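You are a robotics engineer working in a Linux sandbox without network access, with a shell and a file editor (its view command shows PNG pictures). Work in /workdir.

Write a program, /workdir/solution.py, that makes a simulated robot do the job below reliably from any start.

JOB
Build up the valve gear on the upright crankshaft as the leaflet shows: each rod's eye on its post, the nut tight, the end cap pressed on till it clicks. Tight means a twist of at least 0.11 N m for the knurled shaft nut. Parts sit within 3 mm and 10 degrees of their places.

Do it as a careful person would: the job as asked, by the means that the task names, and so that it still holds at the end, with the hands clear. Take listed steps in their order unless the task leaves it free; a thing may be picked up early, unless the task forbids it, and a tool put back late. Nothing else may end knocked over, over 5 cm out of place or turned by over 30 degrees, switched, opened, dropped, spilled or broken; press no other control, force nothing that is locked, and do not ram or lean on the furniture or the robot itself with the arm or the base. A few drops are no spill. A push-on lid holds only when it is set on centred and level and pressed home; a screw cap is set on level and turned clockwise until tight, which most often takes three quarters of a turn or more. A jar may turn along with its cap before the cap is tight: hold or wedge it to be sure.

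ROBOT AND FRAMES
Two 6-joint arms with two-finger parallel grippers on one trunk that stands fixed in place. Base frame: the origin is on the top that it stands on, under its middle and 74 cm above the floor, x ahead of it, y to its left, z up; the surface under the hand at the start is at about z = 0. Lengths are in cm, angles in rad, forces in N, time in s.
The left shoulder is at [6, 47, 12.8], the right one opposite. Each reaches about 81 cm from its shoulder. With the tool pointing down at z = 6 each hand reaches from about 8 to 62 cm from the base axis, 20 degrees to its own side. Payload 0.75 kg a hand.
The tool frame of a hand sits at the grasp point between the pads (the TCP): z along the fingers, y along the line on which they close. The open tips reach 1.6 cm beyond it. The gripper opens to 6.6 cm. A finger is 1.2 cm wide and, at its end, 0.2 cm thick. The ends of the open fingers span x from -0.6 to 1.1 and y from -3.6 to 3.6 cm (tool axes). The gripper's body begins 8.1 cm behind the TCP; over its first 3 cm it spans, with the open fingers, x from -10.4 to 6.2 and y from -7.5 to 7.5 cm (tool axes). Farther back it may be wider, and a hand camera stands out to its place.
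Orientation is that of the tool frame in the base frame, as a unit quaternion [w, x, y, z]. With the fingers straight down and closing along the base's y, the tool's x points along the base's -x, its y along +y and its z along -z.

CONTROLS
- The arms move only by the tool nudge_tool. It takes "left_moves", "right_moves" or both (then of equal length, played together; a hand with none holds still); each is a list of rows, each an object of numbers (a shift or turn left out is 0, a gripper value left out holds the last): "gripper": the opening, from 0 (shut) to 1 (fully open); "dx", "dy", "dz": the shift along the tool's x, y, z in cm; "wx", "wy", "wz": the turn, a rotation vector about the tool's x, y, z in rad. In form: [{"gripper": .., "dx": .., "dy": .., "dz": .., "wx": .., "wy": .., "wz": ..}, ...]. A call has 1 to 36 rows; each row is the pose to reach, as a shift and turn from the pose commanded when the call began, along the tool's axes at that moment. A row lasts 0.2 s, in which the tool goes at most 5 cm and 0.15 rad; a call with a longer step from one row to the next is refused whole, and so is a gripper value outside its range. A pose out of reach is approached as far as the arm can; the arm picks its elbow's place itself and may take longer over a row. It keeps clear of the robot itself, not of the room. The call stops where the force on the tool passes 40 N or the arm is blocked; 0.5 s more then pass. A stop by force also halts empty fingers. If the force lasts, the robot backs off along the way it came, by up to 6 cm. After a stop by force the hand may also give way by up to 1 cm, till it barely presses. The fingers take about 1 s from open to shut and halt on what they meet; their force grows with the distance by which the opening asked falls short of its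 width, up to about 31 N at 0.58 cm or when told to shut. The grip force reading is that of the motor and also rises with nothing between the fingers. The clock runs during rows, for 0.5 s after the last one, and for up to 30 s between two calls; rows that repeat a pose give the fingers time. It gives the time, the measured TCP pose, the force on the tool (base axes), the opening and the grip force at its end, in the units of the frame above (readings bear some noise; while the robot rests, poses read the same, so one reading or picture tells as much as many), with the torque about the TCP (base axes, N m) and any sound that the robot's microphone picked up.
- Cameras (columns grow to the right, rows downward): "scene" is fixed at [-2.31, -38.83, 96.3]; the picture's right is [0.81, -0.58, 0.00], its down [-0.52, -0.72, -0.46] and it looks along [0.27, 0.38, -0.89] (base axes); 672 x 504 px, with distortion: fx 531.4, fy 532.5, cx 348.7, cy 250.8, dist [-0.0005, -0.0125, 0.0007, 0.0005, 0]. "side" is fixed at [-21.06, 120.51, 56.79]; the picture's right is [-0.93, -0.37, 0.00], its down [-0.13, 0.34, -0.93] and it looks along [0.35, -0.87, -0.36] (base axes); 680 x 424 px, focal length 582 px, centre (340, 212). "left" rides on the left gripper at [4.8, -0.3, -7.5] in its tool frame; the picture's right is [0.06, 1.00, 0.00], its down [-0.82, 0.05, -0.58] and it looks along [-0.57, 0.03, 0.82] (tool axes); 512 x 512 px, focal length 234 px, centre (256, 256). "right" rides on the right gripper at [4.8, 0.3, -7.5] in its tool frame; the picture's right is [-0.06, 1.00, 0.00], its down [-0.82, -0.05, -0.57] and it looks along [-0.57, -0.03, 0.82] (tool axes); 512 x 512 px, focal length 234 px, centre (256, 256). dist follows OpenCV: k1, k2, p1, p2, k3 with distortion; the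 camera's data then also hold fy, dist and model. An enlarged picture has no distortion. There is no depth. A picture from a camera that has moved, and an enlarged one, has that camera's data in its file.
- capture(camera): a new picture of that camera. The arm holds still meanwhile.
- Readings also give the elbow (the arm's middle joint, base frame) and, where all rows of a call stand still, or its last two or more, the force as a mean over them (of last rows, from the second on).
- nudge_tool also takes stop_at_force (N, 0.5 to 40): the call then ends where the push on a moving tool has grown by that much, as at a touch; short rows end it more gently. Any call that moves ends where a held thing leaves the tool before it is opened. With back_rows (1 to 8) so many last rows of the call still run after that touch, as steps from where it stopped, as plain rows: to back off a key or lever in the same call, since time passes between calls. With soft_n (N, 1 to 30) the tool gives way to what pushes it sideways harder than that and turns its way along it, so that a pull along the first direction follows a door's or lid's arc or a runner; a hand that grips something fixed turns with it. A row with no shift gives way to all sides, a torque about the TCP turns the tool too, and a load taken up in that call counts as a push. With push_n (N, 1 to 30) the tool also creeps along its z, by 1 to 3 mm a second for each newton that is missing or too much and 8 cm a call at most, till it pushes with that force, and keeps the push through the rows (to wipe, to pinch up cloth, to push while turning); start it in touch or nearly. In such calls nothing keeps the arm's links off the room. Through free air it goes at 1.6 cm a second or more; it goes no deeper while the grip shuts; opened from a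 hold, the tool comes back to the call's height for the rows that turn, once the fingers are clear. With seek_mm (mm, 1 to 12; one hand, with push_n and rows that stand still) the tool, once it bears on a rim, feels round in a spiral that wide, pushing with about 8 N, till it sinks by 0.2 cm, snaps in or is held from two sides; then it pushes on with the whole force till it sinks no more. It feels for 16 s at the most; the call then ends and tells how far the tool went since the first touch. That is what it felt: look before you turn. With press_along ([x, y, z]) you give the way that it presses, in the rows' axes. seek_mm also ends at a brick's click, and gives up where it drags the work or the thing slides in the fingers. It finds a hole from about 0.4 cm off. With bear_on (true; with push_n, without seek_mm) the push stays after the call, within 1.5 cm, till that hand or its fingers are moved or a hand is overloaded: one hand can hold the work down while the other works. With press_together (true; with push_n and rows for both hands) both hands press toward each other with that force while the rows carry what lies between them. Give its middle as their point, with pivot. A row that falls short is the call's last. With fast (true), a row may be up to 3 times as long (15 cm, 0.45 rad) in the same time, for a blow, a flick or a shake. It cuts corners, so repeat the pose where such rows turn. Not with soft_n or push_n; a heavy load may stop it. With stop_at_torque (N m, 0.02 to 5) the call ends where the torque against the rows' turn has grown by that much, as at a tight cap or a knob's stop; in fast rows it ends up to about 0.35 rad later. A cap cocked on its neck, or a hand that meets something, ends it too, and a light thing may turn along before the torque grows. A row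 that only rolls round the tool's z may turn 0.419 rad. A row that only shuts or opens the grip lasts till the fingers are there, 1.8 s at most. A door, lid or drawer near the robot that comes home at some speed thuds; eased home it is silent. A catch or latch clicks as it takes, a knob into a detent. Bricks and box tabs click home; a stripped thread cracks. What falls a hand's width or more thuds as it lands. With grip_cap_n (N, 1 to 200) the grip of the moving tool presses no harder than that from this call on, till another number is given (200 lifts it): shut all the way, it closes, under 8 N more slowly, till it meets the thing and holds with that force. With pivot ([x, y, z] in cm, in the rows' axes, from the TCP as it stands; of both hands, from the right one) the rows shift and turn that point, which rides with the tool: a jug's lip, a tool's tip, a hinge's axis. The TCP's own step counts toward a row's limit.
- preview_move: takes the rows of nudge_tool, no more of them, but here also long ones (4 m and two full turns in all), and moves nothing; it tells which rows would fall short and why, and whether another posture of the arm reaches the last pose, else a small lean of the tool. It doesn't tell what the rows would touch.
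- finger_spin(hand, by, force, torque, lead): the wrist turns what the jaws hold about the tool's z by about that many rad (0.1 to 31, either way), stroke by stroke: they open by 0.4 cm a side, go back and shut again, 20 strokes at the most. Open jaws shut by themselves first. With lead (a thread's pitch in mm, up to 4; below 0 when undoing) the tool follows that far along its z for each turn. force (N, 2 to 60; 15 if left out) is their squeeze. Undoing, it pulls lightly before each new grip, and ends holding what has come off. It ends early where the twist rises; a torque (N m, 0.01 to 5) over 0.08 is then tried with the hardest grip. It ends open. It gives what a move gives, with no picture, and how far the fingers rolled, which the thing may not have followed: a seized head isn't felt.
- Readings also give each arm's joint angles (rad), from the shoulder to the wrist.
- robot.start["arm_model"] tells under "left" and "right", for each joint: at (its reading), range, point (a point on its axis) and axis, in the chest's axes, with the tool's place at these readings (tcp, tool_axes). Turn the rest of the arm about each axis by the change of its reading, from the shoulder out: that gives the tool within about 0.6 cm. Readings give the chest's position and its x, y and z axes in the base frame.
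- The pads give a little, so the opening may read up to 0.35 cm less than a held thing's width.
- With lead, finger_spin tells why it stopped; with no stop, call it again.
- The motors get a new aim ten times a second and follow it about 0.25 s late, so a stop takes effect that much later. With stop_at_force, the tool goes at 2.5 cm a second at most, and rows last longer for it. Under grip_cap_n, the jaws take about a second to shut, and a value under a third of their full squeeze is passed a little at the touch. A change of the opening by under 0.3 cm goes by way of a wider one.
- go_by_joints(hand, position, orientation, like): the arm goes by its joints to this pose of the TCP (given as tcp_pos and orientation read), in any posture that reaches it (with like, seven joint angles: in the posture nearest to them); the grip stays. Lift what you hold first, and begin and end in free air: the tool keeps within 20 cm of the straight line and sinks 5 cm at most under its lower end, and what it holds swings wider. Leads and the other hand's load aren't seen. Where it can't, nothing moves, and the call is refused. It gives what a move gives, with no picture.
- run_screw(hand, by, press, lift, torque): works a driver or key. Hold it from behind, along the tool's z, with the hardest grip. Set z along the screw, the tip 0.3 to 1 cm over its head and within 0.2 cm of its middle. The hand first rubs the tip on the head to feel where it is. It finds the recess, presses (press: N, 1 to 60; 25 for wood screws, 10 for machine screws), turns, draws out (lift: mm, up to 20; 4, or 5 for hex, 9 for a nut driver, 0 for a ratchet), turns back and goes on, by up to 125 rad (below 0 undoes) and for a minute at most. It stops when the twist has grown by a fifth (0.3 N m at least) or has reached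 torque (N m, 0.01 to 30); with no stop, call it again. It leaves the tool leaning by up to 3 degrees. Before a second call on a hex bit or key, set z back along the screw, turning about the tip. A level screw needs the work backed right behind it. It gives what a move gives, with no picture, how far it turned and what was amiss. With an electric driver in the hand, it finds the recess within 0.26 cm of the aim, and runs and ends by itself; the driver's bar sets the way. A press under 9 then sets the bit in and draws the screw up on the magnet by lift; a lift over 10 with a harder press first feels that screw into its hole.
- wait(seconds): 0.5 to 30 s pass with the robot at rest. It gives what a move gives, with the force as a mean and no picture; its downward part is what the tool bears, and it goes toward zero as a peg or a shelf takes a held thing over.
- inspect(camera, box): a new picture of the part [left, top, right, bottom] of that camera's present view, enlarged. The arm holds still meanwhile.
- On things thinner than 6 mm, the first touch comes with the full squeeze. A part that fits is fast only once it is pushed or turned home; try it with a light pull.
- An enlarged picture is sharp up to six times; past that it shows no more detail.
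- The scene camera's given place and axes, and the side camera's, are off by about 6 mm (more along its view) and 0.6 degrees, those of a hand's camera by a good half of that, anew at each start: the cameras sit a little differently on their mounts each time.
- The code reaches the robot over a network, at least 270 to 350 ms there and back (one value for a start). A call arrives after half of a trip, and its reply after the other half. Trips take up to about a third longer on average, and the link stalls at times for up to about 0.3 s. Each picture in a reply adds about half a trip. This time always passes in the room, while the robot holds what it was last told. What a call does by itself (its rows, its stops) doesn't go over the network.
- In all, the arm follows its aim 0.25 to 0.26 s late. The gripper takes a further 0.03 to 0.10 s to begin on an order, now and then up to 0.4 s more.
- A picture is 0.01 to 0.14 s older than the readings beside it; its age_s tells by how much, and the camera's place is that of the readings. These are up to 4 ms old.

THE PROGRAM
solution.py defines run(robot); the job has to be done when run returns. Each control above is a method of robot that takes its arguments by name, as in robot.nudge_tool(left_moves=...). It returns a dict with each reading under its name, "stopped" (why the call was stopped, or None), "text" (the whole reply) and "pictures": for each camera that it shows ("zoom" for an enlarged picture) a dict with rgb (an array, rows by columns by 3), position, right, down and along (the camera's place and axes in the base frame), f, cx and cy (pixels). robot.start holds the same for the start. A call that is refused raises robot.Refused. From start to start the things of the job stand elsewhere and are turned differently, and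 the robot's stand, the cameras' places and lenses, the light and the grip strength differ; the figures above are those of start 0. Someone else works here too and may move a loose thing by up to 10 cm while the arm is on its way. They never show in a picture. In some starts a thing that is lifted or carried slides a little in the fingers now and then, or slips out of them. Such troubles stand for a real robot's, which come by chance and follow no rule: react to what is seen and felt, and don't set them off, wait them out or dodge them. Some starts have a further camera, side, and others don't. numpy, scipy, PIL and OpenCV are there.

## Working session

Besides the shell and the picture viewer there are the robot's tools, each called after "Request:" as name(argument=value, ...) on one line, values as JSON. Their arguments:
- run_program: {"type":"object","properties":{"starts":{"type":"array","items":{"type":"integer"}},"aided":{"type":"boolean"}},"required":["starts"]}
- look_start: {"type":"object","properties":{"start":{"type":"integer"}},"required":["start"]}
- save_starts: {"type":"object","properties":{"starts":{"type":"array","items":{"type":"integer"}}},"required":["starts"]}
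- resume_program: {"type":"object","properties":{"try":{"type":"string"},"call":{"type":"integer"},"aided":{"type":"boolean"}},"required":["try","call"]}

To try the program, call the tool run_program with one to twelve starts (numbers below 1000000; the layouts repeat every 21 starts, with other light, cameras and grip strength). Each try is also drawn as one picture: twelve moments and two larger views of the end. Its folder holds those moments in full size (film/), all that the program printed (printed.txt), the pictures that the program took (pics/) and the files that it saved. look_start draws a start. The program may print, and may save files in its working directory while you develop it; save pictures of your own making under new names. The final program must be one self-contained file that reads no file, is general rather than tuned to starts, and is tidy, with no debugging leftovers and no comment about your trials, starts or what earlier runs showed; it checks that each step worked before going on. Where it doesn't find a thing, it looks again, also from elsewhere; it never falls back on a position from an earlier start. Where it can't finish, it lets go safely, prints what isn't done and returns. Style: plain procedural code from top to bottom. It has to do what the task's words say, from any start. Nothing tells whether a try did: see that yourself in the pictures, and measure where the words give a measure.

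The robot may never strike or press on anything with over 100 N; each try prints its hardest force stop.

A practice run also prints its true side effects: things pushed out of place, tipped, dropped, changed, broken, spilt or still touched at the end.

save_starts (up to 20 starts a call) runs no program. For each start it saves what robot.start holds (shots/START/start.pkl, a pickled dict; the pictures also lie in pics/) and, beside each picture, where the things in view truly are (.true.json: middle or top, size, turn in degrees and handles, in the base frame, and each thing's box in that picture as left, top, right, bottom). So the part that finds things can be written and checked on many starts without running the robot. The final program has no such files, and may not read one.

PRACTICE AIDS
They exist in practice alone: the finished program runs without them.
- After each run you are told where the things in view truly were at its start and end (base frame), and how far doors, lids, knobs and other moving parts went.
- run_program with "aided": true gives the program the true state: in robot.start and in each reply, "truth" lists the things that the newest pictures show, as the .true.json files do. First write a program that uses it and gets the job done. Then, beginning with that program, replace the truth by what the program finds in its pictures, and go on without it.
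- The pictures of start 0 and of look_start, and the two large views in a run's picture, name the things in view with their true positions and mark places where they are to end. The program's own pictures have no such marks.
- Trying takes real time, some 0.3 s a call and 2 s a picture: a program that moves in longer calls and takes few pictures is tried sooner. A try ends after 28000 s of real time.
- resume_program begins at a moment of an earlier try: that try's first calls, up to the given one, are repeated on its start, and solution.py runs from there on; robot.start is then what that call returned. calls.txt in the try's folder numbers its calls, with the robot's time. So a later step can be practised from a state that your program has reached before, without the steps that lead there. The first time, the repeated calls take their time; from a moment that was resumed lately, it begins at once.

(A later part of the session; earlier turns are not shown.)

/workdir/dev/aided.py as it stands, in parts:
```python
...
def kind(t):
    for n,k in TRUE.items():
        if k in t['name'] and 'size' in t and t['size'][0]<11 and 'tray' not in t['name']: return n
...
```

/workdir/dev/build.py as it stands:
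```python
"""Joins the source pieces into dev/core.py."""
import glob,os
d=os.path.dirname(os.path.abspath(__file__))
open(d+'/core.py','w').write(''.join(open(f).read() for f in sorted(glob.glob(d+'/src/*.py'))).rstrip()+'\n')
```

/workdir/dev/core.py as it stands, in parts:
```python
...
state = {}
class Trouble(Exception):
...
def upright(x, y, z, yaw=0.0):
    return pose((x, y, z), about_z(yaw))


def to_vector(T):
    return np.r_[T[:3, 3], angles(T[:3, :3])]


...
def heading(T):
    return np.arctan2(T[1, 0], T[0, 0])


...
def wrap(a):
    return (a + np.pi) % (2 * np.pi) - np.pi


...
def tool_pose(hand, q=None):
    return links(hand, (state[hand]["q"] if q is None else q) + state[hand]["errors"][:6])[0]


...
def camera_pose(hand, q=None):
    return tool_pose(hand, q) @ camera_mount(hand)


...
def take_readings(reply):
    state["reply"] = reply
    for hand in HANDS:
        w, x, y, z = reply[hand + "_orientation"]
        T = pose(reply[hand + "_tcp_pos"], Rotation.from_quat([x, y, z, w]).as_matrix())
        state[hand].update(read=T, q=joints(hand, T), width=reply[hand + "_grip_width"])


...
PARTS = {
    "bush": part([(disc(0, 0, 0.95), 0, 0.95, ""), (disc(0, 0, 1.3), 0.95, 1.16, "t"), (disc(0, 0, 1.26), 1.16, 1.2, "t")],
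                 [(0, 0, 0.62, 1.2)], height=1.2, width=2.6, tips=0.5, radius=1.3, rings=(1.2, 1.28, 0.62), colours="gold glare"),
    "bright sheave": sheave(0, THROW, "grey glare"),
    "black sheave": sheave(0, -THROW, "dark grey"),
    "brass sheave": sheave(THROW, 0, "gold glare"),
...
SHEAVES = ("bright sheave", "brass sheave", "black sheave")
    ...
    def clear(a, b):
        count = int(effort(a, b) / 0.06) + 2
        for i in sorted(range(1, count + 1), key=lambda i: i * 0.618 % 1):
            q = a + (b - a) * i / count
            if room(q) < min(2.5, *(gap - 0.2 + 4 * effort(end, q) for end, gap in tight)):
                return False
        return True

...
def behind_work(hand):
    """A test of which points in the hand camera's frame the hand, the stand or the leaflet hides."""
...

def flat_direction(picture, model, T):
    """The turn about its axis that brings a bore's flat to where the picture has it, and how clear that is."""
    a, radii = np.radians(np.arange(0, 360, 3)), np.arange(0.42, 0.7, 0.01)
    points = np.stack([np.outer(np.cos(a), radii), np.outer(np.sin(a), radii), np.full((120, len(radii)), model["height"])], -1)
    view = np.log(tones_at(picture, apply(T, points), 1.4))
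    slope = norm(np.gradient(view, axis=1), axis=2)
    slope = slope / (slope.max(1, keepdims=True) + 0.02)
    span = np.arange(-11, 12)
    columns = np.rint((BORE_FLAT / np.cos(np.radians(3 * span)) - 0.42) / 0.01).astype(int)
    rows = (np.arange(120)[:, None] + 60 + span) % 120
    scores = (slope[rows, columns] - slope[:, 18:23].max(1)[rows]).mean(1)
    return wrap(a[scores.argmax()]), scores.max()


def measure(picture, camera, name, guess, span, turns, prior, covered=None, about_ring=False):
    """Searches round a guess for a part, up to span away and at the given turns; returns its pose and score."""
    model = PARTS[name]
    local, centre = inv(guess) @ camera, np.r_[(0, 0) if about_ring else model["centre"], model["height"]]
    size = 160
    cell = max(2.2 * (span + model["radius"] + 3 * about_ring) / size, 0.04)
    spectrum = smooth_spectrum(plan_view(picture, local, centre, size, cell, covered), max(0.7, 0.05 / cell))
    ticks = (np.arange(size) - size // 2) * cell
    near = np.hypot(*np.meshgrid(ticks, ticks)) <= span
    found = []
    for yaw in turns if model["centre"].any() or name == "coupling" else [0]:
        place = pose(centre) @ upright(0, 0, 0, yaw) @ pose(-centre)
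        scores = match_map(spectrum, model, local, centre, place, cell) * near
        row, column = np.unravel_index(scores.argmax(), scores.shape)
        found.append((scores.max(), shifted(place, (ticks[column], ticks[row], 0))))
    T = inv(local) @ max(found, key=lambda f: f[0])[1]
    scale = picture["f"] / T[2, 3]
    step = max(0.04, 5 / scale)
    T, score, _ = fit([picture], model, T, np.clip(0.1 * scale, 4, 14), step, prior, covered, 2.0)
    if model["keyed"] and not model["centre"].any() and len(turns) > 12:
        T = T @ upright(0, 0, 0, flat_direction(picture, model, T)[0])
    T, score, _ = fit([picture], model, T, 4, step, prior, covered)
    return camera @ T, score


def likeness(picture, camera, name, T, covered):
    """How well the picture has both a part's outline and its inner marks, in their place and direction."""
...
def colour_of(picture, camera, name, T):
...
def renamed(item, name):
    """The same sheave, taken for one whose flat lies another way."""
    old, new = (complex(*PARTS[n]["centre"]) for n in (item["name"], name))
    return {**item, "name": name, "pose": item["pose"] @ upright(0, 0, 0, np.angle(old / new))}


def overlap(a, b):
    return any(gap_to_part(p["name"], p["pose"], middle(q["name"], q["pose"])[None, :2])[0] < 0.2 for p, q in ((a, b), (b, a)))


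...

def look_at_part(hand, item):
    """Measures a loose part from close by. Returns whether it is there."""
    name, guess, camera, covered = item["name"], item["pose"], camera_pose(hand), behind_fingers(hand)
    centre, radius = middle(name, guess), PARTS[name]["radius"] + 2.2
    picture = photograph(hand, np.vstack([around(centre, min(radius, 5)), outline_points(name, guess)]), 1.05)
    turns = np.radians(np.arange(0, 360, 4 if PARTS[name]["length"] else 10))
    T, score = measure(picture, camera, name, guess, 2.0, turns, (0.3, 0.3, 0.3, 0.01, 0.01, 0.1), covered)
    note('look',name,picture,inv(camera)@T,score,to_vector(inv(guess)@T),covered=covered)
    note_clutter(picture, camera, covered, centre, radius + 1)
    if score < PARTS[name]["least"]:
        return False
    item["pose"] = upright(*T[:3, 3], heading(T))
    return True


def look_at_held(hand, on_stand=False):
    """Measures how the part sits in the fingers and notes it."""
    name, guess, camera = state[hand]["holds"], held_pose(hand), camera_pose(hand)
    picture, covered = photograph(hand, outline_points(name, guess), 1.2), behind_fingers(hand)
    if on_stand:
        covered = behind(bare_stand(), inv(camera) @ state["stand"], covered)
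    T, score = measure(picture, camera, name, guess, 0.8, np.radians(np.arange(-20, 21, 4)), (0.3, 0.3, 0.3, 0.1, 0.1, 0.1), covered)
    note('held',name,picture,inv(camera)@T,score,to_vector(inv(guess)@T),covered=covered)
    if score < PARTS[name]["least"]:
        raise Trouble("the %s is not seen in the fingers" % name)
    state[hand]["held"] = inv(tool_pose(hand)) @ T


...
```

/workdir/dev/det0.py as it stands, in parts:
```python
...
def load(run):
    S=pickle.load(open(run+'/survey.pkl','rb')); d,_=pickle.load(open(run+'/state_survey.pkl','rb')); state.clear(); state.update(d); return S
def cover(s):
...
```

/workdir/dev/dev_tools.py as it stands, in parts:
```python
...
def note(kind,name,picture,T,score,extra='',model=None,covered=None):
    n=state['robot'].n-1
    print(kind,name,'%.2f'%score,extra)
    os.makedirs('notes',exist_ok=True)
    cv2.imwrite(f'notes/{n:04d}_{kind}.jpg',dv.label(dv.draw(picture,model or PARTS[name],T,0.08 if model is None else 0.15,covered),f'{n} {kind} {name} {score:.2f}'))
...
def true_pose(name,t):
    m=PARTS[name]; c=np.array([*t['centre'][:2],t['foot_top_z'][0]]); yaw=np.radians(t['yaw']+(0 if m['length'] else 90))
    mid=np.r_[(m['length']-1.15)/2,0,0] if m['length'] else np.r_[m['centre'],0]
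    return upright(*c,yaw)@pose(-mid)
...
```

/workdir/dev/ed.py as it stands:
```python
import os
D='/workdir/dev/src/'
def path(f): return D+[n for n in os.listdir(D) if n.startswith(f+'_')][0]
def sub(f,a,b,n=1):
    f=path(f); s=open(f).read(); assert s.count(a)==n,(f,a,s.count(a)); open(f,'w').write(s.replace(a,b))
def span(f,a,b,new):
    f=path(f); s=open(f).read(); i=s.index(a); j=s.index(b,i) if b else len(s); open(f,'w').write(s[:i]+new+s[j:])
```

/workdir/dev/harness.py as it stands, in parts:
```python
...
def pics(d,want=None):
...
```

View /tmp/a.png

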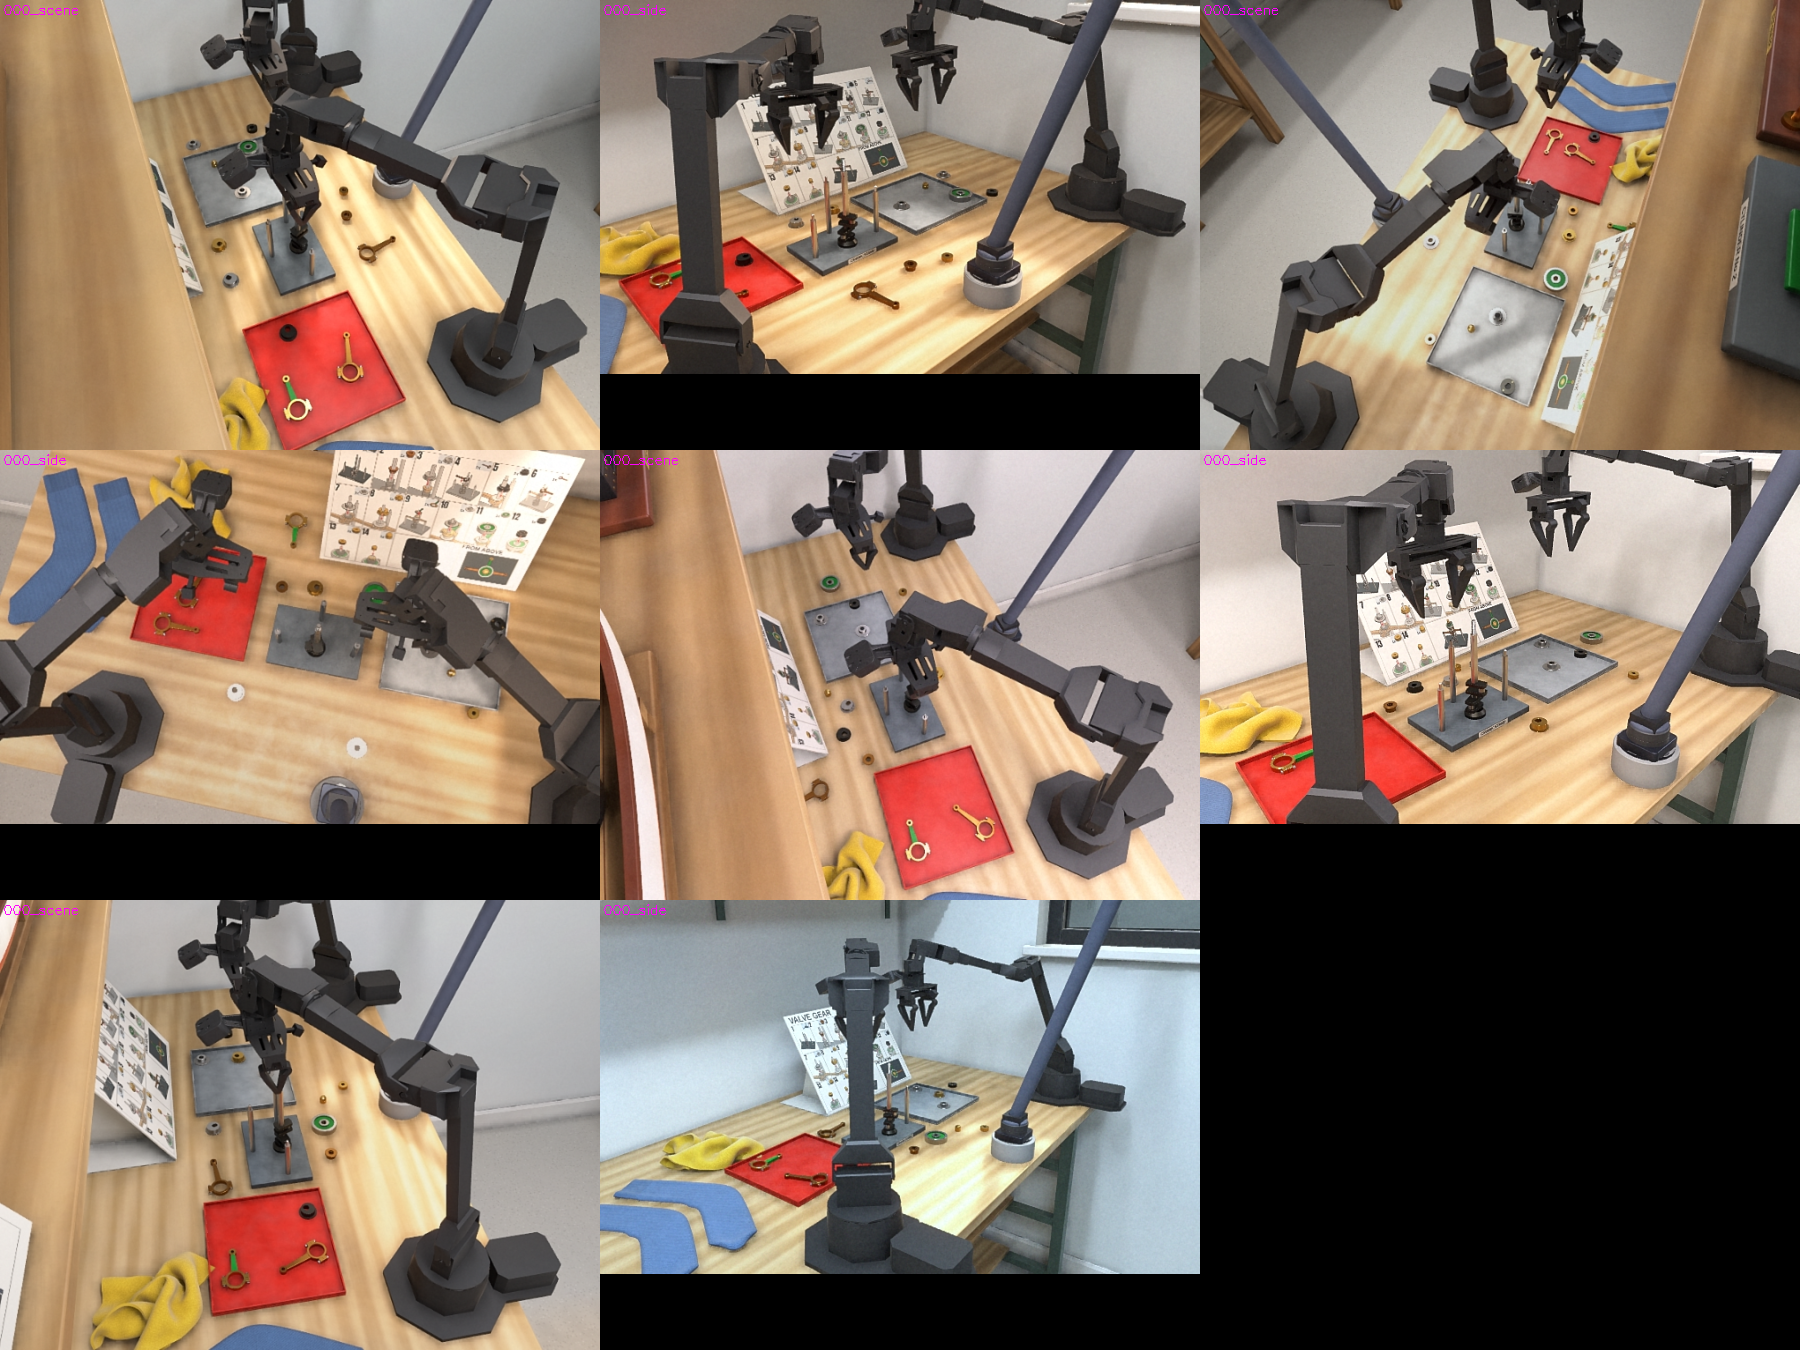

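```bash
cd /workdir; ls runs/015_start10 runs/014_start10; cut -c1-230 runs/015_start10/out.txt | grep -v '  home' | head -130
```

```text
runs/014_start10:
calls.txt
film
film.png
log.pkl
notes
out.txt
pics
printed.txt
solution.py
state_held11.pkl
state_on11.pkl
state_over11.pkl
state_survey.pkl
survey.pkl

runs/015_start10:
calls.txt
film
film.png
log.pkl
notes
out.txt
pics
printed.txt
solution.py
state_done11.pkl
state_held12.pkl
state_over12.pkl
[0] start z 18.260884166049717
[1] shut [-0.037  0.013 18.259] w 2.15 F [3.2, 5.9, 1.3] tw -0.015  
[2] down [-0.032  0.019 18.256] w 2.18 F [3.8, 7.3, 8.2] tw 0.006  
[3] half [ 0.055  0.084 18.225] w 2.18 F [-0.8, -0.7, -2.9] tw 0.057  
[4] end 2.9 [ 0.055  0.084 18.225] w 2.18 F [-0.8, -0.7, -2.9] tw 0.057  [([29.0, -10.5, 18.8], 155.0, 0, 18.2)]
[6] back [ 0.08   0.147 18.314] w 3.28 F [3.2, 5.3, 2.9] tw 0.007  
[10] homed [-0.007  0.017 18.285] w 3.28 F [0.3, 0.2, -0.2] tw -0.029  
[11] shut [ 0.037  0.062 18.254] w 2.22 F [2.4, 3.5, 1.3] tw 0.016  
[12] down [ 0.047  0.062 18.195] w 2.18 F [3.0, 5.1, 7.6] tw -0.001  
[13] half [ 0.006  0.006 18.104] w 2.18 F [-0.8, -1.9, -0.7] tw 0.044  
[15] end 8.6 [ 0.029  0.056 18.064] w 2.18 F [2.5, 2.9, 1.9] tw -0.008  [([29.0, -10.5, 18.7], -175.0, 0, 18.1)]
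[17] back [-0.011  0.076 18.073] w 3.28 F [0.7, 2.6, -0.2] tw 0.018  
[17] homed [-0.011  0.076 18.073] w 3.28 F [0.7, 2.6, -0.2] tw 0.018  
[18] shut [-0.015  0.026 18.075] w 2.18 F [0.5, 0.4, 0.3] tw 0.011  
[19] down [-0.017  0.031 18.077] w 2.18 F [3.6, 5.0, 7.8] tw -0.019  
[20] half [ 0.043  0.033 17.992] w 2.18 F [3.9, 4.6, 3.9] tw 0.032  
[22] end 14.4 [ 0.032  0.009 17.952] w 2.18 F [-0.4, 0.7, -0.3] tw 0.051  [([29.0, -10.5, 18.6], -144.0, 0, 18.0)]
[24] back [ 0.018 -0.013 17.953] w 3.28 F [0.2, 1.7, 0.3] tw 0.013  
[24] homed [ 0.018 -0.013 17.953] w 3.28 F [0.2, 1.7, 0.3] tw 0.013  
[25] shut [ 0.037  0.057 17.896] w 2.18 F [0.9, 2.2, -0.9] tw 0.017  
[26] down [ 0.041  0.057 17.884] w 2.18 F [2.1, 4.9, 8.5] tw 0.002  
[27] half [ 0.005  0.011 17.827] w 2.18 F [0.1, 0.8, 0.8] tw 0.031  
[29] end 20.1 [ 0.021  0.048 17.804] w 2.18 F [3.3, 4.3, 4.3] tw 0.063  [([29.0, -10.5, 18.4], -114.0, 0, 17.8)]
[31] back [ 0.019  0.031 17.785] w 3.28 F [-1.7, -2.6, -2.1] tw -0.016  
[31] homed [ 0.019  0.031 17.785] w 3.28 F [-1.7, -2.6, -2.1] tw -0.016  
[32] shut [ 0.019  0.031 17.795] w 2.18 F [-1.1, -1.5, 0.1] tw 0.055  
[33] down [ 0.019  0.031 17.785] w 2.18 F [2.3, 5.0, 7.4] tw 0.001  
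[34] half [ 0.003  0.022 17.723] w 2.18 F [-0.2, 0.6, 0.1] tw 0.073  
[36] end 25.9 [ 0.005  0.039 17.692] w 2.18 F [3.6, 4.7, 5.2] tw 0.074  [([29.0, -10.5, 18.3], -84.0, 0, 17.7)]
[38] back [-0.08   0.015 17.673] w 3.28 F [-2.1, -3.3, -3.6] tw 0.008  
[39] homed [-0.021  0.011 17.678] w 3.28 F [3.3, 5.6, 1.8] tw 0.009  
[40] shut [-0.064 -0.024 17.678] w 2.18 F [4.4, 5.5, 4.9] tw -0.035  
[41] down [-0.064 -0.034 17.678] w 2.18 F [3.0, 4.9, 7.0] tw 0.011  
[42] half [ 0.052  0.095 17.613] w 2.18 F [2.4, 3.8, 1.2] tw 0.067  
[44] end 31.6 [ 0.001 -0.024 17.556] w 2.18 F [2.3, -0.2, 0.4] tw -0.003  [([29.0, -10.5, 18.2], -54.0, 0, 17.6)]
[46] back [ 0.01  -0.063 17.566] w 3.28 F [-1.1, -2.9, -2.2] tw -0.020  
[46] homed [ 0.01  -0.063 17.566] w 3.28 F [-1.1, -2.9, -2.2] tw -0.020  
[47] shut [-0.054 -0.034 17.568] w 2.18 F [1.3, 1.9, -0.1] tw 0.051  
[48] down [-0.049 -0.024 17.557] w 2.18 F [3.6, 6.9, 7.9] tw -0.009  
[49] half [ 0.035  0.054 17.547] w 2.18 F [0.8, 0.4, 0.2] tw 0.087  
[51] end 37.4 [ 0.028  0.031 17.515] w 2.18 F [0.0, -0.1, 2.0] tw 0.104  [([29.0, -10.5, 18.1], -21.0, 0, 17.5)]
[53] back [ 0.035  0.042 17.527] w 3.28 F [1.1, 1.2, 1.1] tw -0.018  
[53] homed [ 0.035  0.042 17.527] w 3.28 F [1.1, 1.2, 1.1] tw -0.018  
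[54] shut [ 0.021  0.031 17.529] w 2.18 F [1.8, 2.4, 0.2] tw -0.035  
[55] down [ 0.023  0.041 17.52 ] w 2.18 F [3.7, 6.9, 7.8] tw 0.029  
[56] half [-0.026 -0.016 17.367] w 2.18 F [0.6, 2.2, 2.1] tw 0.104  
[58] end 43.2 [ 0.108  0.948 17.771] w 0.94 F [8.1, 14.7, 1.7] tw 0.159  [([28.9, -11.1, 18.4], -28.0, 2, 17.7)]
[66] hard [-0.011  0.026 17.453] w 2.15 F [1.2, 1.4, 0.7] tw 0.031  [([28.8, -10.5, 18.1], -28.0, 0, 17.5)]
[67] inc lag -0.014 [-0.011  0.026 17.453] w 2.15 F [0.4, -0.4, 0.6] tw 0.114  
[68] inc lag -0.027 [-0.011  0.026 17.453] w 2.15 F [-0.6, -1.4, -0.2] tw 0.163  
[70] inc lag -0.026 [-0.012  0.023 17.454] w 2.15 F [1.2, 0.5, 0.5] tw 0.183  [([28.8, -10.5, 18.1], -29.0, 0, 17.5)]
[71] inc lag -0.026 [-0.016  0.018 17.446] w 2.15 F [3.7, 5.7, 1.9] tw 0.216  
[72] inc lag -0.029 [-0.025  0.02  17.446] w 2.15 F [-0.3, -0.6, -0.5] tw 0.205  
[74] inc lag -0.020 [-0.022  0.014 17.444] w 2.15 F [5.3, 8.2, 6.6] tw 0.210  [([28.8, -10.5, 18.1], -31.0, 0, 17.5)]
[75] inc lag -0.025 [-0.032  0.014 17.444] w 2.15 F [2.1, 1.7, 0.1] tw 0.201  
[76] inc lag -0.023 [-0.031  0.018 17.443] w 2.15 F [2.9, 4.3, 1.7] tw 0.188  
[78] inc lag -0.022 [-0.038  0.011 17.431] w 2.15 F [3.1, 4.7, 3.0] tw 0.242  [([28.8, -10.5, 18.1], -35.0, 0, 17.5)]
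[79] inc lag -0.024 [-0.038  0.011 17.441] w 2.15 F [2.7, 3.1, 0.8] tw 0.256  
[80] inc lag -0.026 [-0.044  0.008 17.439] w 2.15 F [2.9, 3.2, -0.5] tw 0.199  
[82] inc lag -0.029 [-0.058  0.01  17.431] w 2.15 F [2.3, 2.0, 0.3] tw 0.244  [([28.8, -10.5, 18.1], -38.0, 0, 17.5)]
[83] inc lag -0.030 [-0.058  0.01  17.431] w 2.15 F [3.0, 4.2, 2.8] tw 0.218  
[84] inc lag -0.022 [-0.088  0.007 17.411] w 2.15 F [2.2, 4.5, 1.0] tw 0.204  
[86] inc lag -0.026 [-0.107  0.027 17.411] w 2.15 F [3.2, 4.1, 1.8] tw 0.258  [([28.8, -10.5, 18.1], -41.0, 0, 17.5)]
[87] inc lag -0.029 [-0.131  0.039 17.413] w 2.15 F [-1.0, -1.6, 0.4] tw 0.250  
[88] inc lag -0.030 [-0.14   0.049 17.412] w 2.15 F [-0.3, 0.8, -1.1] tw 0.269  
[90] inc lag -0.027 [-0.12   0.058 17.422] w 2.15 F [1.7, 3.4, 2.5] tw 0.243  [([28.8, -10.5, 18.1], -41.0, 0, 17.5)]
[91] inc lag -0.021 [-0.123  0.059 17.424] w 2.15 F [0.1, 0.2, 0.6] tw 0.163  
[92] inc lag -0.023 [-0.132  0.068 17.424] w 2.15 F [2.1, 3.3, 1.7] tw 0.203  
[94] inc lag -0.022 [-0.13   0.071 17.423] w 2.15 F [1.9, 3.1, 2.0] tw 0.144  [([28.8, -10.5, 18.1], -41.0, 0, 17.5)]
[95] inc lag -0.022 [-0.13   0.06  17.412] w 2.15 F [2.3, 4.9, 0.9] tw 0.204  
[96] inc lag -0.022 [-0.119  0.049 17.422] w 2.15 F [1.3, 3.5, 1.7] tw 0.181  
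[98] inc lag -0.027 [-0.122  0.052 17.423] w 2.15 F [1.5, 3.8, 2.0] tw 0.253  [([28.8, -10.5, 18.1], -41.0, 0, 17.5)]
[99] inc lag -0.020 [-0.107  0.047 17.421] w 2.15 F [0.1, 0.2, 1.0] tw 0.205  
[100] tight [-0.107  0.047 17.421] w 2.15 F [0.1, 0.2, 1.0] tw 0.205  [([28.8, -10.5, 18.1], -41.0, 0, 17.5)]
[102] seat nut 0.59 [-0.195  0.115  0.114 -0.005  0.008 -0.   ]
[103] CHECKPOINT done11 call 103 t 286.1
[108] look cap 0.76 [ 0.542  0.083 -0.006  0.011 -0.006  0.   ]
[111] look cap 0.75 [ 0.036 -0.031  0.022 -0.005 -0.008  0.001]
[111] take cap right direct True [ 19.92  -21.071   0.016] lean 0.00
[113] at grasp [0.01  0.12  0.035]
[114] width 1.48
[115] CHECKPOINT held12 call 115 t 306.1
[119] held cap 0.79 [-0.037  0.075 -0.074  0.01   0.001 -0.003]
[119] CHECKPOINT over12 call 119 t 310.5
[124] cap [ 0.067  0.012 19.644] w 1.48 F [-1.5, -2.0, 9.5] tw 0.014  [([29.1, -10.6, 20.5], 18.0, 1, 19.7)]
[126] cap [ 0.094  0.069 19.641] w 1.48 F [5.5, 9.2, 8.2] tw 0.001  [([29.1, -10.5, 20.5], 18.0, 1, 19.7)]
[128] cap [ 0.137  0.128 19.568] w 1.48 F [2.9, 4.6, 16.9] tw -0.035  [([29.1, -10.5, 20.5], 18.0, 3, 19.6)]
[130] cap [ 0.152  0.139 19.566] w 1.48 F [1.2, 2.1, 15.6] tw -0.051  [([29.1, -10.5, 20.5], 18.0, 3, 19.6)]
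[132] cap [ 0.177  0.234 19.482] w 1.48 F [4.5, 6.2, 19.6] tw 0.013  [([29.2, -10.4, 20.4], 18.0, 8, 19.5)]
[134] cap [-0.116  0.21  18.693] w 1.48 F [1.8, 3.8, 16.4] tw 0.003  [([28.9, -10.4, 19.7], 17.0, 12, 18.7)]
[136] cap [-0.109  0.211 18.688] w 1.48 F [-0.8, -1.8, 16.1] tw 0.016  [([28.9, -10.4, 19.7], 17.0, 12, 18.7)]
[138] cap [-0.117  0.222 18.675] w 1.48 F [0.1, 0.8, 17.6] tw -0.004  [([28.9, -10.4, 19.7], 17.0, 11, 18.7)]
[140] cap [-0.085  0.22  18.496] w 1.48 F [-0.4, -1.3, 17.4] tw -0.007  [([28.9, -10.4, 19.7], 18.0, 6, 18.8)]
[142] cap [-0.122  0.198 18.371] w 1.48 F [-2.9, -2.8, 20.5] tw -0.033 heard: snap [([28.8, -10.5, 19.7], 18.0, 0, 18.9)]
[144] cap [-0.122  0.198 18.371] w 1.48 F [-2.3, -0.9, 27.2] tw -0.036  [([28.8, -10.5, 19.7], 18.0, 0, 18.9)]
[146] cap [-0.107  0.211 18.37 ] w 1.48 F [-3.0, -2.6, 30.5] tw -0.017  [([28.8, -10.5, 19.7], 18.0, 0, 18.9)]
[148] seat cap 0.80 [ 0.179  0.11   0.242  0.008  0.009 -0.002]
[149] open [ 0.337 -0.007 18.366] w 2.77 F [1.7, 1.1, 3.9] tw 0.040  [([28.8, -10.5, 19.7], 18.0, 0, 18.9)]
[150] {'stopped': None, 'time': 353.4, 'chest position': [0.0, -0.0, 12.8], 'chest axes': [[1.0, 0.0, 0.0], [0.0, 1.0, 0.0], [0.0, 0.0, 1.0]]}
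```

```bash
cd /workdir; cut -c1-200 runs/014_start10/out.txt | head -40; cut -c1-170 runs/012_start18/out.txt | sed -n 1,110p
```

```text
[27] stand [ 28.438 -10.319   0.   ] 0.0019170895675842956
[59] loose 13
[59] CHECKPOINT survey call 59 t 98.1
[62] look nut 0.75 [-0.489 -0.359  0.271  0.001  0.    -0.   ]
[64] look nut 0.73 [-0.127 -0.016 -0.011  0.001 -0.     0.   ]
[64] take nut right direct True [ 40.987 -35.822   0.66 ] lean 0.00
[65]   home 0 [ 0.205  0.12  -0.082 -0.004]
[68]   home 2 [-0.058 -0.011  0.071 -0.003]
[68] at grasp [ 0.055  0.029 -0.051]
[69] width 2.15
[70] CHECKPOINT held11 call 70 t 118.0
[73] held nut 0.62 [-0.004  0.04  -0.015  0.014 -0.001 -0.   ]
[73] CHECKPOINT over11 call 73 t 121.3
[73] held [-0.004  0.04   1.965 -0.293  3.125 -0.022]
[76]   home 2 [ 0.416  0.021 -0.054  0.001]
[78] z [-0.012  0.007 19.228] [-1.5, -2.1, 0.5] right joints allow a turn about the tool's z of: [2.967, -2.967] [([29.0, -10.5, 19.8], -42.0, 2, [19.2, 20.4])]
[80] z [-0.032 -0.025 18.364] [7.1, 11.0, 3.9] right joints allow a turn about the tool's z of: [2.967, -2.967] [([29.0, -10.5, 18.9], -42.0, 1, [18.3, 19.5])]
[82] z [-0.032  0.03  18.305] [6.9, 9.9, 7.9] right joints allow a turn about the tool's z of: [2.967, -2.967] [([29.0, -10.5, 18.8], -42.0, 0, [18.2, 19.4])]
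[83] held nut 0.61 [ 0.002 -0.    -0.014 -0.003  0.015  0.   ]
[83] CHECKPOINT on11 call 83 t 132.6
[85] spin 194.9 [ 0.411 -0.203 18.176] [ 1.032  0.247  1.338 -0.066  1.534  3.06 ] 6.59 [-0.7, -0.1, 0.5] fingers rolled: 3.211 | strokes: 4 [([29.0, -10.5, 18.8], 135.0, 0, [18.2, 19.4])]
[87] spin 262.1 [ 0.142 -0.074 17.992] [ 1.034  0.254  1.335 -0.056  1.541  2.695] 6.59 [1.0, 0.7, 0.5] fingers rolled: 3.718 | strokes: 3 [([29.0, -10.5, 18.7], -76.0, 0, [18.1, 19.3])]
[89] spin 338.3 [ 0.444 -0.196 17.538] [ 1.015  0.253  1.351 -0.033  1.521  3.059] 6.55 [3.0, 6.4, 2.7] fingers rolled: 5.253 | strokes: 4 [([29.0, -10.5, 18.6], -13.0, 0, [18.0, 19.2])]
[91] spin 366.2 [-0.002 -0.069 17.435] [ 1.023  0.251  1.357 -0.029  1.521  2.7  ] 2.18 [2.6, 4.3, 1.7] fingers rolled: 0.262 | strokes: 3 | stopped: the arm has no room for the strokes [([29.0, -10.5
[93] spin 436.8 [ 0.312  0.109 17.088] [ 1.013  0.259  1.358 -0.018  1.507  2.72 ] 6.59 [0.2, 0.3, 0.6] fingers rolled: 6.842 | strokes: 4 [([29.0, -10.5, 18.5], -56.0, 0, [17.9, 19.1])]
[95] spin 506.4 [-0.024 -0.001 16.982] [ 1.019  0.259  1.361 -0.018  1.516  2.668] 3.47 [-1.8, -2.1, -0.8] fingers rolled: 6.842 | strokes: 8 [([29.0, -10.5, 18.3], -82.0, 0, [17.7, 18.9])]
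[97] spin 604.4 [-0.047  0.357 16.312] [ 1.024  0.271  1.366 -0.023  1.499 -0.423] 6.59 [-0.9, -0.2, -0.2] fingers rolled: 11.903 | strokes: 6 | stopped: the twist at the wrist rose to the torque aske
[29] stand [29.357  9.384  0.   ] -0.008709265992746816
[60] loose 13
[60] CHECKPOINT survey call 60 t 96.6
[62] look bush 0.81 [ 0.209  0.322  0.017 -0.002  0.008  0.   ]
[62] take bush left direct True [43.329 18.302  0.017] lean 0.00
[64] at grasp [ 0.075 -0.112  0.004]
[65] width 2.48
[66] CHECKPOINT held0 call 66 t 106.1
[69] held bush 0.82 [-0.099 -0.091 -0.003 -0.012  0.009  0.   ]
[70]   aim [ 0.072  0.045 -0.02 ] 0
[71] peck 19.65 (0, 0, 0) [ 0.144 -0.032 18.983] [-2.5, 4.0, -1.5]
[73]   aim [-0.003 -0.055  0.001] 1
[74] peck 17.1 (0, 0, 0) [-0.016  0.078 16.328] [-2.8, 3.6, -1.0]
[77] bottom [-0.03  -0.003  2.135] [1.6, -2.3, 4.0]
[78] held bush 0.82 [ 0.028  0.027  0.008  0.016 -0.018  0.001]
[80] seat bush 0.81 [ 0.041 -0.034  0.002 -0.008  0.005  0.001]
[81] DONE 0 [('bronze beari', [29.0, 9.5, 8.6], 174.0, 0)]
[81] CHECKPOINT done0 call 81 t 129.2
[85] look bright sheave 0.81 [ 0.361  0.185  0.027 -0.01   0.009 -0.039]
[87] look bright sheave 0.82 [ 0.007  0.019 -0.08  -0.007 -0.001  0.052]
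[87] take bright sheave left direct True [43.464  3.083 -0.054] lean 0.00
[90] at grasp [ 0.002  0.007 -0.059]
[91] width 2.7
[92] CHECKPOINT held1 call 92 t 146.4
[95] held bright sheave 0.79 [ 0.005 -0.003  0.06  -0.006  0.01  -0.037]
[97]   aim [-0.07  -0.051  0.008] 1
[98] peck 19.65 (0, 0, 0) [-0.219  0.008 18.635] [0.5, 1.7, 2.0]
[102]   aim [0.141 0.068 0.011] 2
[103] peck 17.1 (0, 0, 0) [ 0.01   0.025 16.364] [0.2, -1.5, 2.7]
[106] bottom [0.015 0.017 0.828] [1.0, -1.3, 3.4]
[107] held bright sheave 0.81 [ 0.002 -0.004  0.011 -0.007  0.001  0.003]
[109] seat bright sheave 0.81 [-0.001  0.006 -0.059 -0.003  0.018  0.037]
[110] DONE 1 [('bright eccen', [29.0, 9.9, 9.8], -87.0, 0)]
[110] CHECKPOINT done1 call 110 t 175.2
[113] look bronze rod 0.81 [ 0.202 -0.374  0.085 -0.     0.011 -0.004]
[113] take bronze rod left direct False [55.085 20.842  0.085] lean 0.30
[115] at grasp [-0.074 -0.037  0.048]
[116] width 1.08
[118] held bronze rod 0.77 [ 0.196  0.008 -0.023 -0.111  0.022 -0.016]
[122] held bronze rod 0.77 [-0.024  0.     0.023 -0.002  0.    -0.   ]
[124] set down at [12.515  2.401  0.062] 0.0052413952799725515
[131] look bronze rod 0.81 [ 0.428  0.349 -0.09   0.003 -0.003 -0.002]
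[131] take bronze rod left direct True [25.62  41.287  0.31 ] lean 0.00
[133] at grasp [-0.007 -0.066 -0.128]
[134] width 1.02
[135] CHECKPOINT held2 call 135 t 218.9
[138] held bronze rod 0.83 [ 0.032  0.009  0.204  0.009 -0.015  0.004]
[140] held bronze rod 0.83 [-0.003  0.006 -0.003  0.    -0.001 -0.001]
[141]   aim [ 0.002 -0.009  0.007] 0
[142] peck 10.6 (0, 0, 0) [-0.082  0.08   9.609] [0.4, 0.4, 0.9]
[143] bottom [-0.    -0.017  0.143] [2.1, -4.8, 6.2]
[144] held bronze rod 0.82 [ 0.008  0.031 -0.054  0.008 -0.028 -0.005]
[146] seat bronze rod 0.78 [-0.004  0.036  0.061  0.016 -0.014  0.001]
[147] DONE 2 [('bronze strap', [13.7, -0.1, 0.5], -60.0, 0), ('bronze strap', [29.0, 12.9, 9.9], 90.0, 0)]
[147] CHECKPOINT done2 call 147 t 239.0
[151] look black sheave 0.82 [ 0.205 -0.385 -0.016 -0.    -0.009 -0.026]
[153] look black sheave 0.82 [-0.006 -0.044 -0.052  0.009  0.006  0.011]
[153] take black sheave left direct True [46.578 10.393 -0.068] lean 0.00
[156] at grasp [ 0.075 -0.01   0.015]
[157] width 2.67
[158] CHECKPOINT held3 call 158 t 256.3
[161] held black sheave 0.84 [-0.014  0.067 -0.     0.004 -0.002  0.008]
[162]   aim [0.005 0.08  0.03 ] 0
[163] peck 19.65 (0, 0, 0) [ 0.053 -0.022 18.679] [-1.9, 4.1, -0.7]
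[165]   aim [-0.006 -0.021  0.014] 1
[166] peck 17.1 (0, 0, 0) [-0.206 -0.084 17.234] [-4.3, 5.6, 8.5]
[168] held black sheave 0.84 [-0.003  0.027  0.035  0.033 -0.003  0.01 ]
[172]   aim [ 0.099 -0.038  0.001] 2
[173] peck 17.1 (0, 0, 0) [ 0.026  0.212 17.266] [-0.9, 1.5, 12.7]
[175] held black sheave 0.84 [ 0.003 -0.001 -0.    -0.    -0.001 -0.004]
[176]   aim [-0.056 -0.005 -0.014] 0
[177] peck 17.1 (np.float64(0.16), np.float64(0.0), 0) [ 0.039 -0.054 16.794] [-3.2, 4.7, 2.9]
[179] held black sheave 0.83 [-0.002  0.027  0.019  0.03   0.013 -0.02 ]
[183]   aim [-0.01   0.054 -0.003] 2
[184] peck 17.1 (np.float64(-0.07999999999999996), np.float64(0.13856406460551018), 0) [-0.116  0.217 17.269] [-2.9, 3.7, 13.3]
[186] held black sheave 0.83 [-0.004 -0.    -0.     0.007 -0.003  0.014]
[188]   aim [-0.004 -0.024  0.02 ] 1
[189] peck 17.1 (np.float64(-0.08000000000000007), np.float64(-0.13856406460551016), 0) [ 0.006 -0.022 16.54 ] [1.9, -1.6, 2.5]
[193] bottom [ 0.001 -0.013 -0.035] [3.0, -3.0, 13.3]
[194] held black sheave 0.82 [-0.005  0.004 -0.001  0.011  0.002  0.011]
[196] seat black sheave 0.82 [ 0.001 -0.016 -0.03   0.002 -0.     0.005]
[197] DONE 3 [('black eccent', [29.0, 9.1, 11.0], -90.0, 0)]
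[197] CHECKPOINT done3 call 197 t 313.7
[200] look bronze rod 0.83 [ 0.02   0.031  0.02  -0.003  0.012 -0.005]
[200] take bronze rod left direct True [12.552  2.399  0.082] lean 0.00
[203] at grasp [ 0.008 -0.042 -0.114]
[204] width 1.02
[205] CHECKPOINT held4 call 205 t 326.9
[209] held bronze rod 0.84 [-0.059 -0.015  0.066 -0.002 -0.003  0.006]
[211] held bronze rod 0.82 [-0.004  0.005 -0.005 -0.005  0.002 -0.002]
[212]   aim [-0.002 -0.019 -0.027] 0
[213] peck 11.799999999999999 (0, 0, 0) [-0.044  0.034 10.769] [-1.6, 5.4, -0.4]
[214] bottom [-0.016 -0.059 -0.011] [3.5, -6.0, 5.9]
[215] held bronze rod 0.77 [-0.028  0.033  0.04   0.016  0.01  -0.006]
[217] seat bronze rod 0.81 [ 0.049 -0.003  0.022 -0.    -0.003 -0.001]
[218] DONE 4 [('bronze strap', [29.0, 6.1, 11.1], -90.0, 0), ('bronze strap', [29.0, 12.9, 9.9], 90.0, 0)]
[218] CHECKPOINT done4 call 218 t 349.3
[222] look collar 0.81 [-0.205 -0.026  0.034 -0.006 -0.006 -0.001]
[222] take collar right direct False [ 42.814 -24.873   0.434] lean 0.00
[226] at grasp [-0.083  0.095 -0.018]
[227] width 2.05
[229] held collar 0.84 [ 0.008  0.009 -0.034 -0.002 -0.005  0.   ]
[231] held collar 0.84 [-0.    -0.002 -0.    -0.     0.001 -0.001]
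[233] set down at [16.082 -3.952 -0.072] 0.0021296836351843433
[238] look collar 0.82 [ 0.179  0.03  -0.04   0.008 -0.001 -0.   ]
[238] take collar right direct False [ 33.272 -16.958   0.36 ] lean 0.00
[240] at grasp [ 0.061 -0.049  0.054]
[241] width 2.08
[243] held collar 0.84 [-0.009 -0.003  0.036  0.001  0.008  0.001]
[245] held collar 0.83 [-0.001  0.    -0.003 -0.     0.001  0.001]
```

```bash
cd /workdir; cat > /tmp/e.py <<'EOF'
import sys; sys.path.insert(0,'/workdir/dev')
from ed import *
sub('g','''def flat_direction(picture, model, T):
    """The turn about its axis that brings a bore's flat to where the picture has it, and how clear that is."""
''','''def flat_scores(picture, model, T):
    """For each turn of a part about its axis, in steps of 3 degrees, how clearly the picture has the bore's flat there."""
''')
sub('g','''    scores = (slope[rows, columns] - slope[:, 18:23].max(1)[rows]).mean(1)
    return wrap(a[scores.argmax()]), scores.max()
''','''    return (slope[rows, columns] - slope[:, 18:23].max(1)[rows]).mean(1)
''')
sub('g','T @ upright(0, 0, 0, flat_direction(picture, model, T)[0])','T @ upright(0, 0, 0, np.radians(3 * flat_scores(picture, model, T).argmax()))')
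sub('g','''def overlap(a, b):''','''def named_by_flat(picture, camera, item):
    """A sheave under the name that its flat and its colour bear out best."""
    def support(other):
        scores = flat_scores(picture, PARTS[other["name"]], inv(camera) @ other["pose"])
        colour = colour_of(picture, camera, other["name"], other["pose"])
        return scores[np.arange(-3, 4)].max() + 0.2 * (colour in PARTS[other["name"]]["colours"])

    return max((renamed(item, name) for name in SHEAVES), key=support)


def overlap(a, b):''')
span('h','def look_at_part(','def look_at_held','''def closer_sighting(picture, camera, covered, item):
    """Measures a loose part in a picture from close by; returns the new sighting, or None if it is not there."""
    name, prior = item["name"], (0.3, 0.3, 0.3, 0.01, 0.01, 0.1)
    turns = np.radians(np.arange(0, 360, 4 if PARTS[name]["length"] else 10))
    T = measure(picture, camera, name, item["pose"], 2.0, turns, prior, covered)[0]
    if name in SHEAVES:
        item = named_by_flat(picture, camera, {"name": name, "pose": T})
        name = item["name"]
        T = measure(picture, camera, name, item["pose"], 0.3, [0], prior, covered)[0]
    match = likeness(picture, camera, name, T, covered)
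    note('look',name,picture,inv(camera)@T,match,to_vector(inv(item["pose"])@T),covered=covered)
    if match < 0.42:
        return None
    return {"name": name, "pose": upright(*T[:3, 3], heading(T)), "score": match + PARTS[name]["lead"], "sure": True}


''')
EOF
python3 /tmp/e.py; python3 dev/build.py
cat > dev/close_test.py <<'EOF'
import sys,re,os; sys.path.insert(0,'/workdir/dev')
import core,harness,pickle
from core import *
from dev_tools import true_pose
from aided import kind
core.note=lambda *a,**k: last.append(a[4])
for run in sys.argv[1:]:
    d,_=pickle.load(open(run+'/state_survey.pkl','rb')); state.clear(); state.update(d); state['built']=0
    want={int(m[1]):m[2] for m in re.finditer(r'\[(\d+)\] look ([a-z ]+) \d',open(run+'/out.txt').read())}
    out=[]
    for p in harness.pics(run,want):
        name=want[p['n']]; h=p['cam']; take_readings(p['read']); state[h]['holds']=None
        cam=camera_pose(h); cov=behind_work(h); T=tool_pose(h)
        ts=[t for t in p['truth'] if kind(t)==name and t['centre'][2]<3]
        if not ts: continue
        t=min(ts,key=lambda t:norm(t['centre'][:2]-T[:2,3])); it=dict(name=name,pose=true_pose(name,t))
        if name in SHEAVES: it=renamed(it,SHEAVES[(SHEAVES.index(name)+1+p['n']%2)%3])
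        last=[]; s=closer_sighting(p,cam,cov,it)
        o='%s %.2f'%(name[:6],last[0])
        if s:
            c=colour_of(p,cam,s['name'],s['pose'])
            o+=('' if s['name']==name else ' WRONG')+('' if c in PARTS[name]['colours'] else ' COL '+c)
            if PARTS[name]['keyed'] and abs(wrap(heading(s['pose'])-heading(true_pose(name,t))))>0.1: o+=' yaw %.2f'%wrap(heading(s['pose'])-heading(true_pose(name,t)))
            if name in SHEAVES: o+=str([round(float(flat_scores(p,PARTS[n],inv(cam)@renamed(s,n)['pose'])[np.arange(-3,4)].max()),2) for n in SHEAVES])
        out.append(o)
    print(run,' | '.join(out))
EOF
python3 dev/close_test.py runs/012_start{0,4,10,12,14,18} runs/014_start{0,10}
```

```text
runs/012_start0 bush 0.82
runs/012_start4 bush 0.75 | bush 0.82
runs/012_start10 bush 0.93 | bush 0.95
runs/012_start12 bush 0.91 | bush 0.83 | bright 0.75[0.2, -0.79, -0.39] | bright 0.82[0.53, -0.68, -0.86] | bronze 0.85 | black  0.90[-0.75, -0.85, 0.66] | bronze 0.81 | bronze 0.78 | collar 0.19
runs/012_start14 bush 0.83 | bush 0.86 | bush 0.90 | bright 0.81 COL dark[0.65, -0.8, -0.61] | bronze 0.76 | black  0.76[-0.64, -0.71, 0.46] | black  0.70[-0.66, -0.64, 0.59]
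runs/012_start18 bush 0.81 | bright 0.72[0.32, -0.78, -0.5] | bright 0.75[0.77, -0.53, -0.78] | bronze 0.74 | bronze 0.82 | black  0.82[-0.7, -0.41, 0.72] | black  0.68[-0.45, -0.47, 0.61] | bronze 0.83 | collar 0.72 | collar 0.72 | collar 0.80 | brass  0.78[-0.86, 0.75, -0.88] | brass  0.72[-0.66, -0.05, -0.6] | green  0.85 | collar 0.82 | flywhe 0.92 | flywhe 0.91 | coupli 0.84
runs/014_start0 nut 0.90 | nut 0.86 | nut 0.67
runs/014_start10 nut 0.96 | nut 0.87
```

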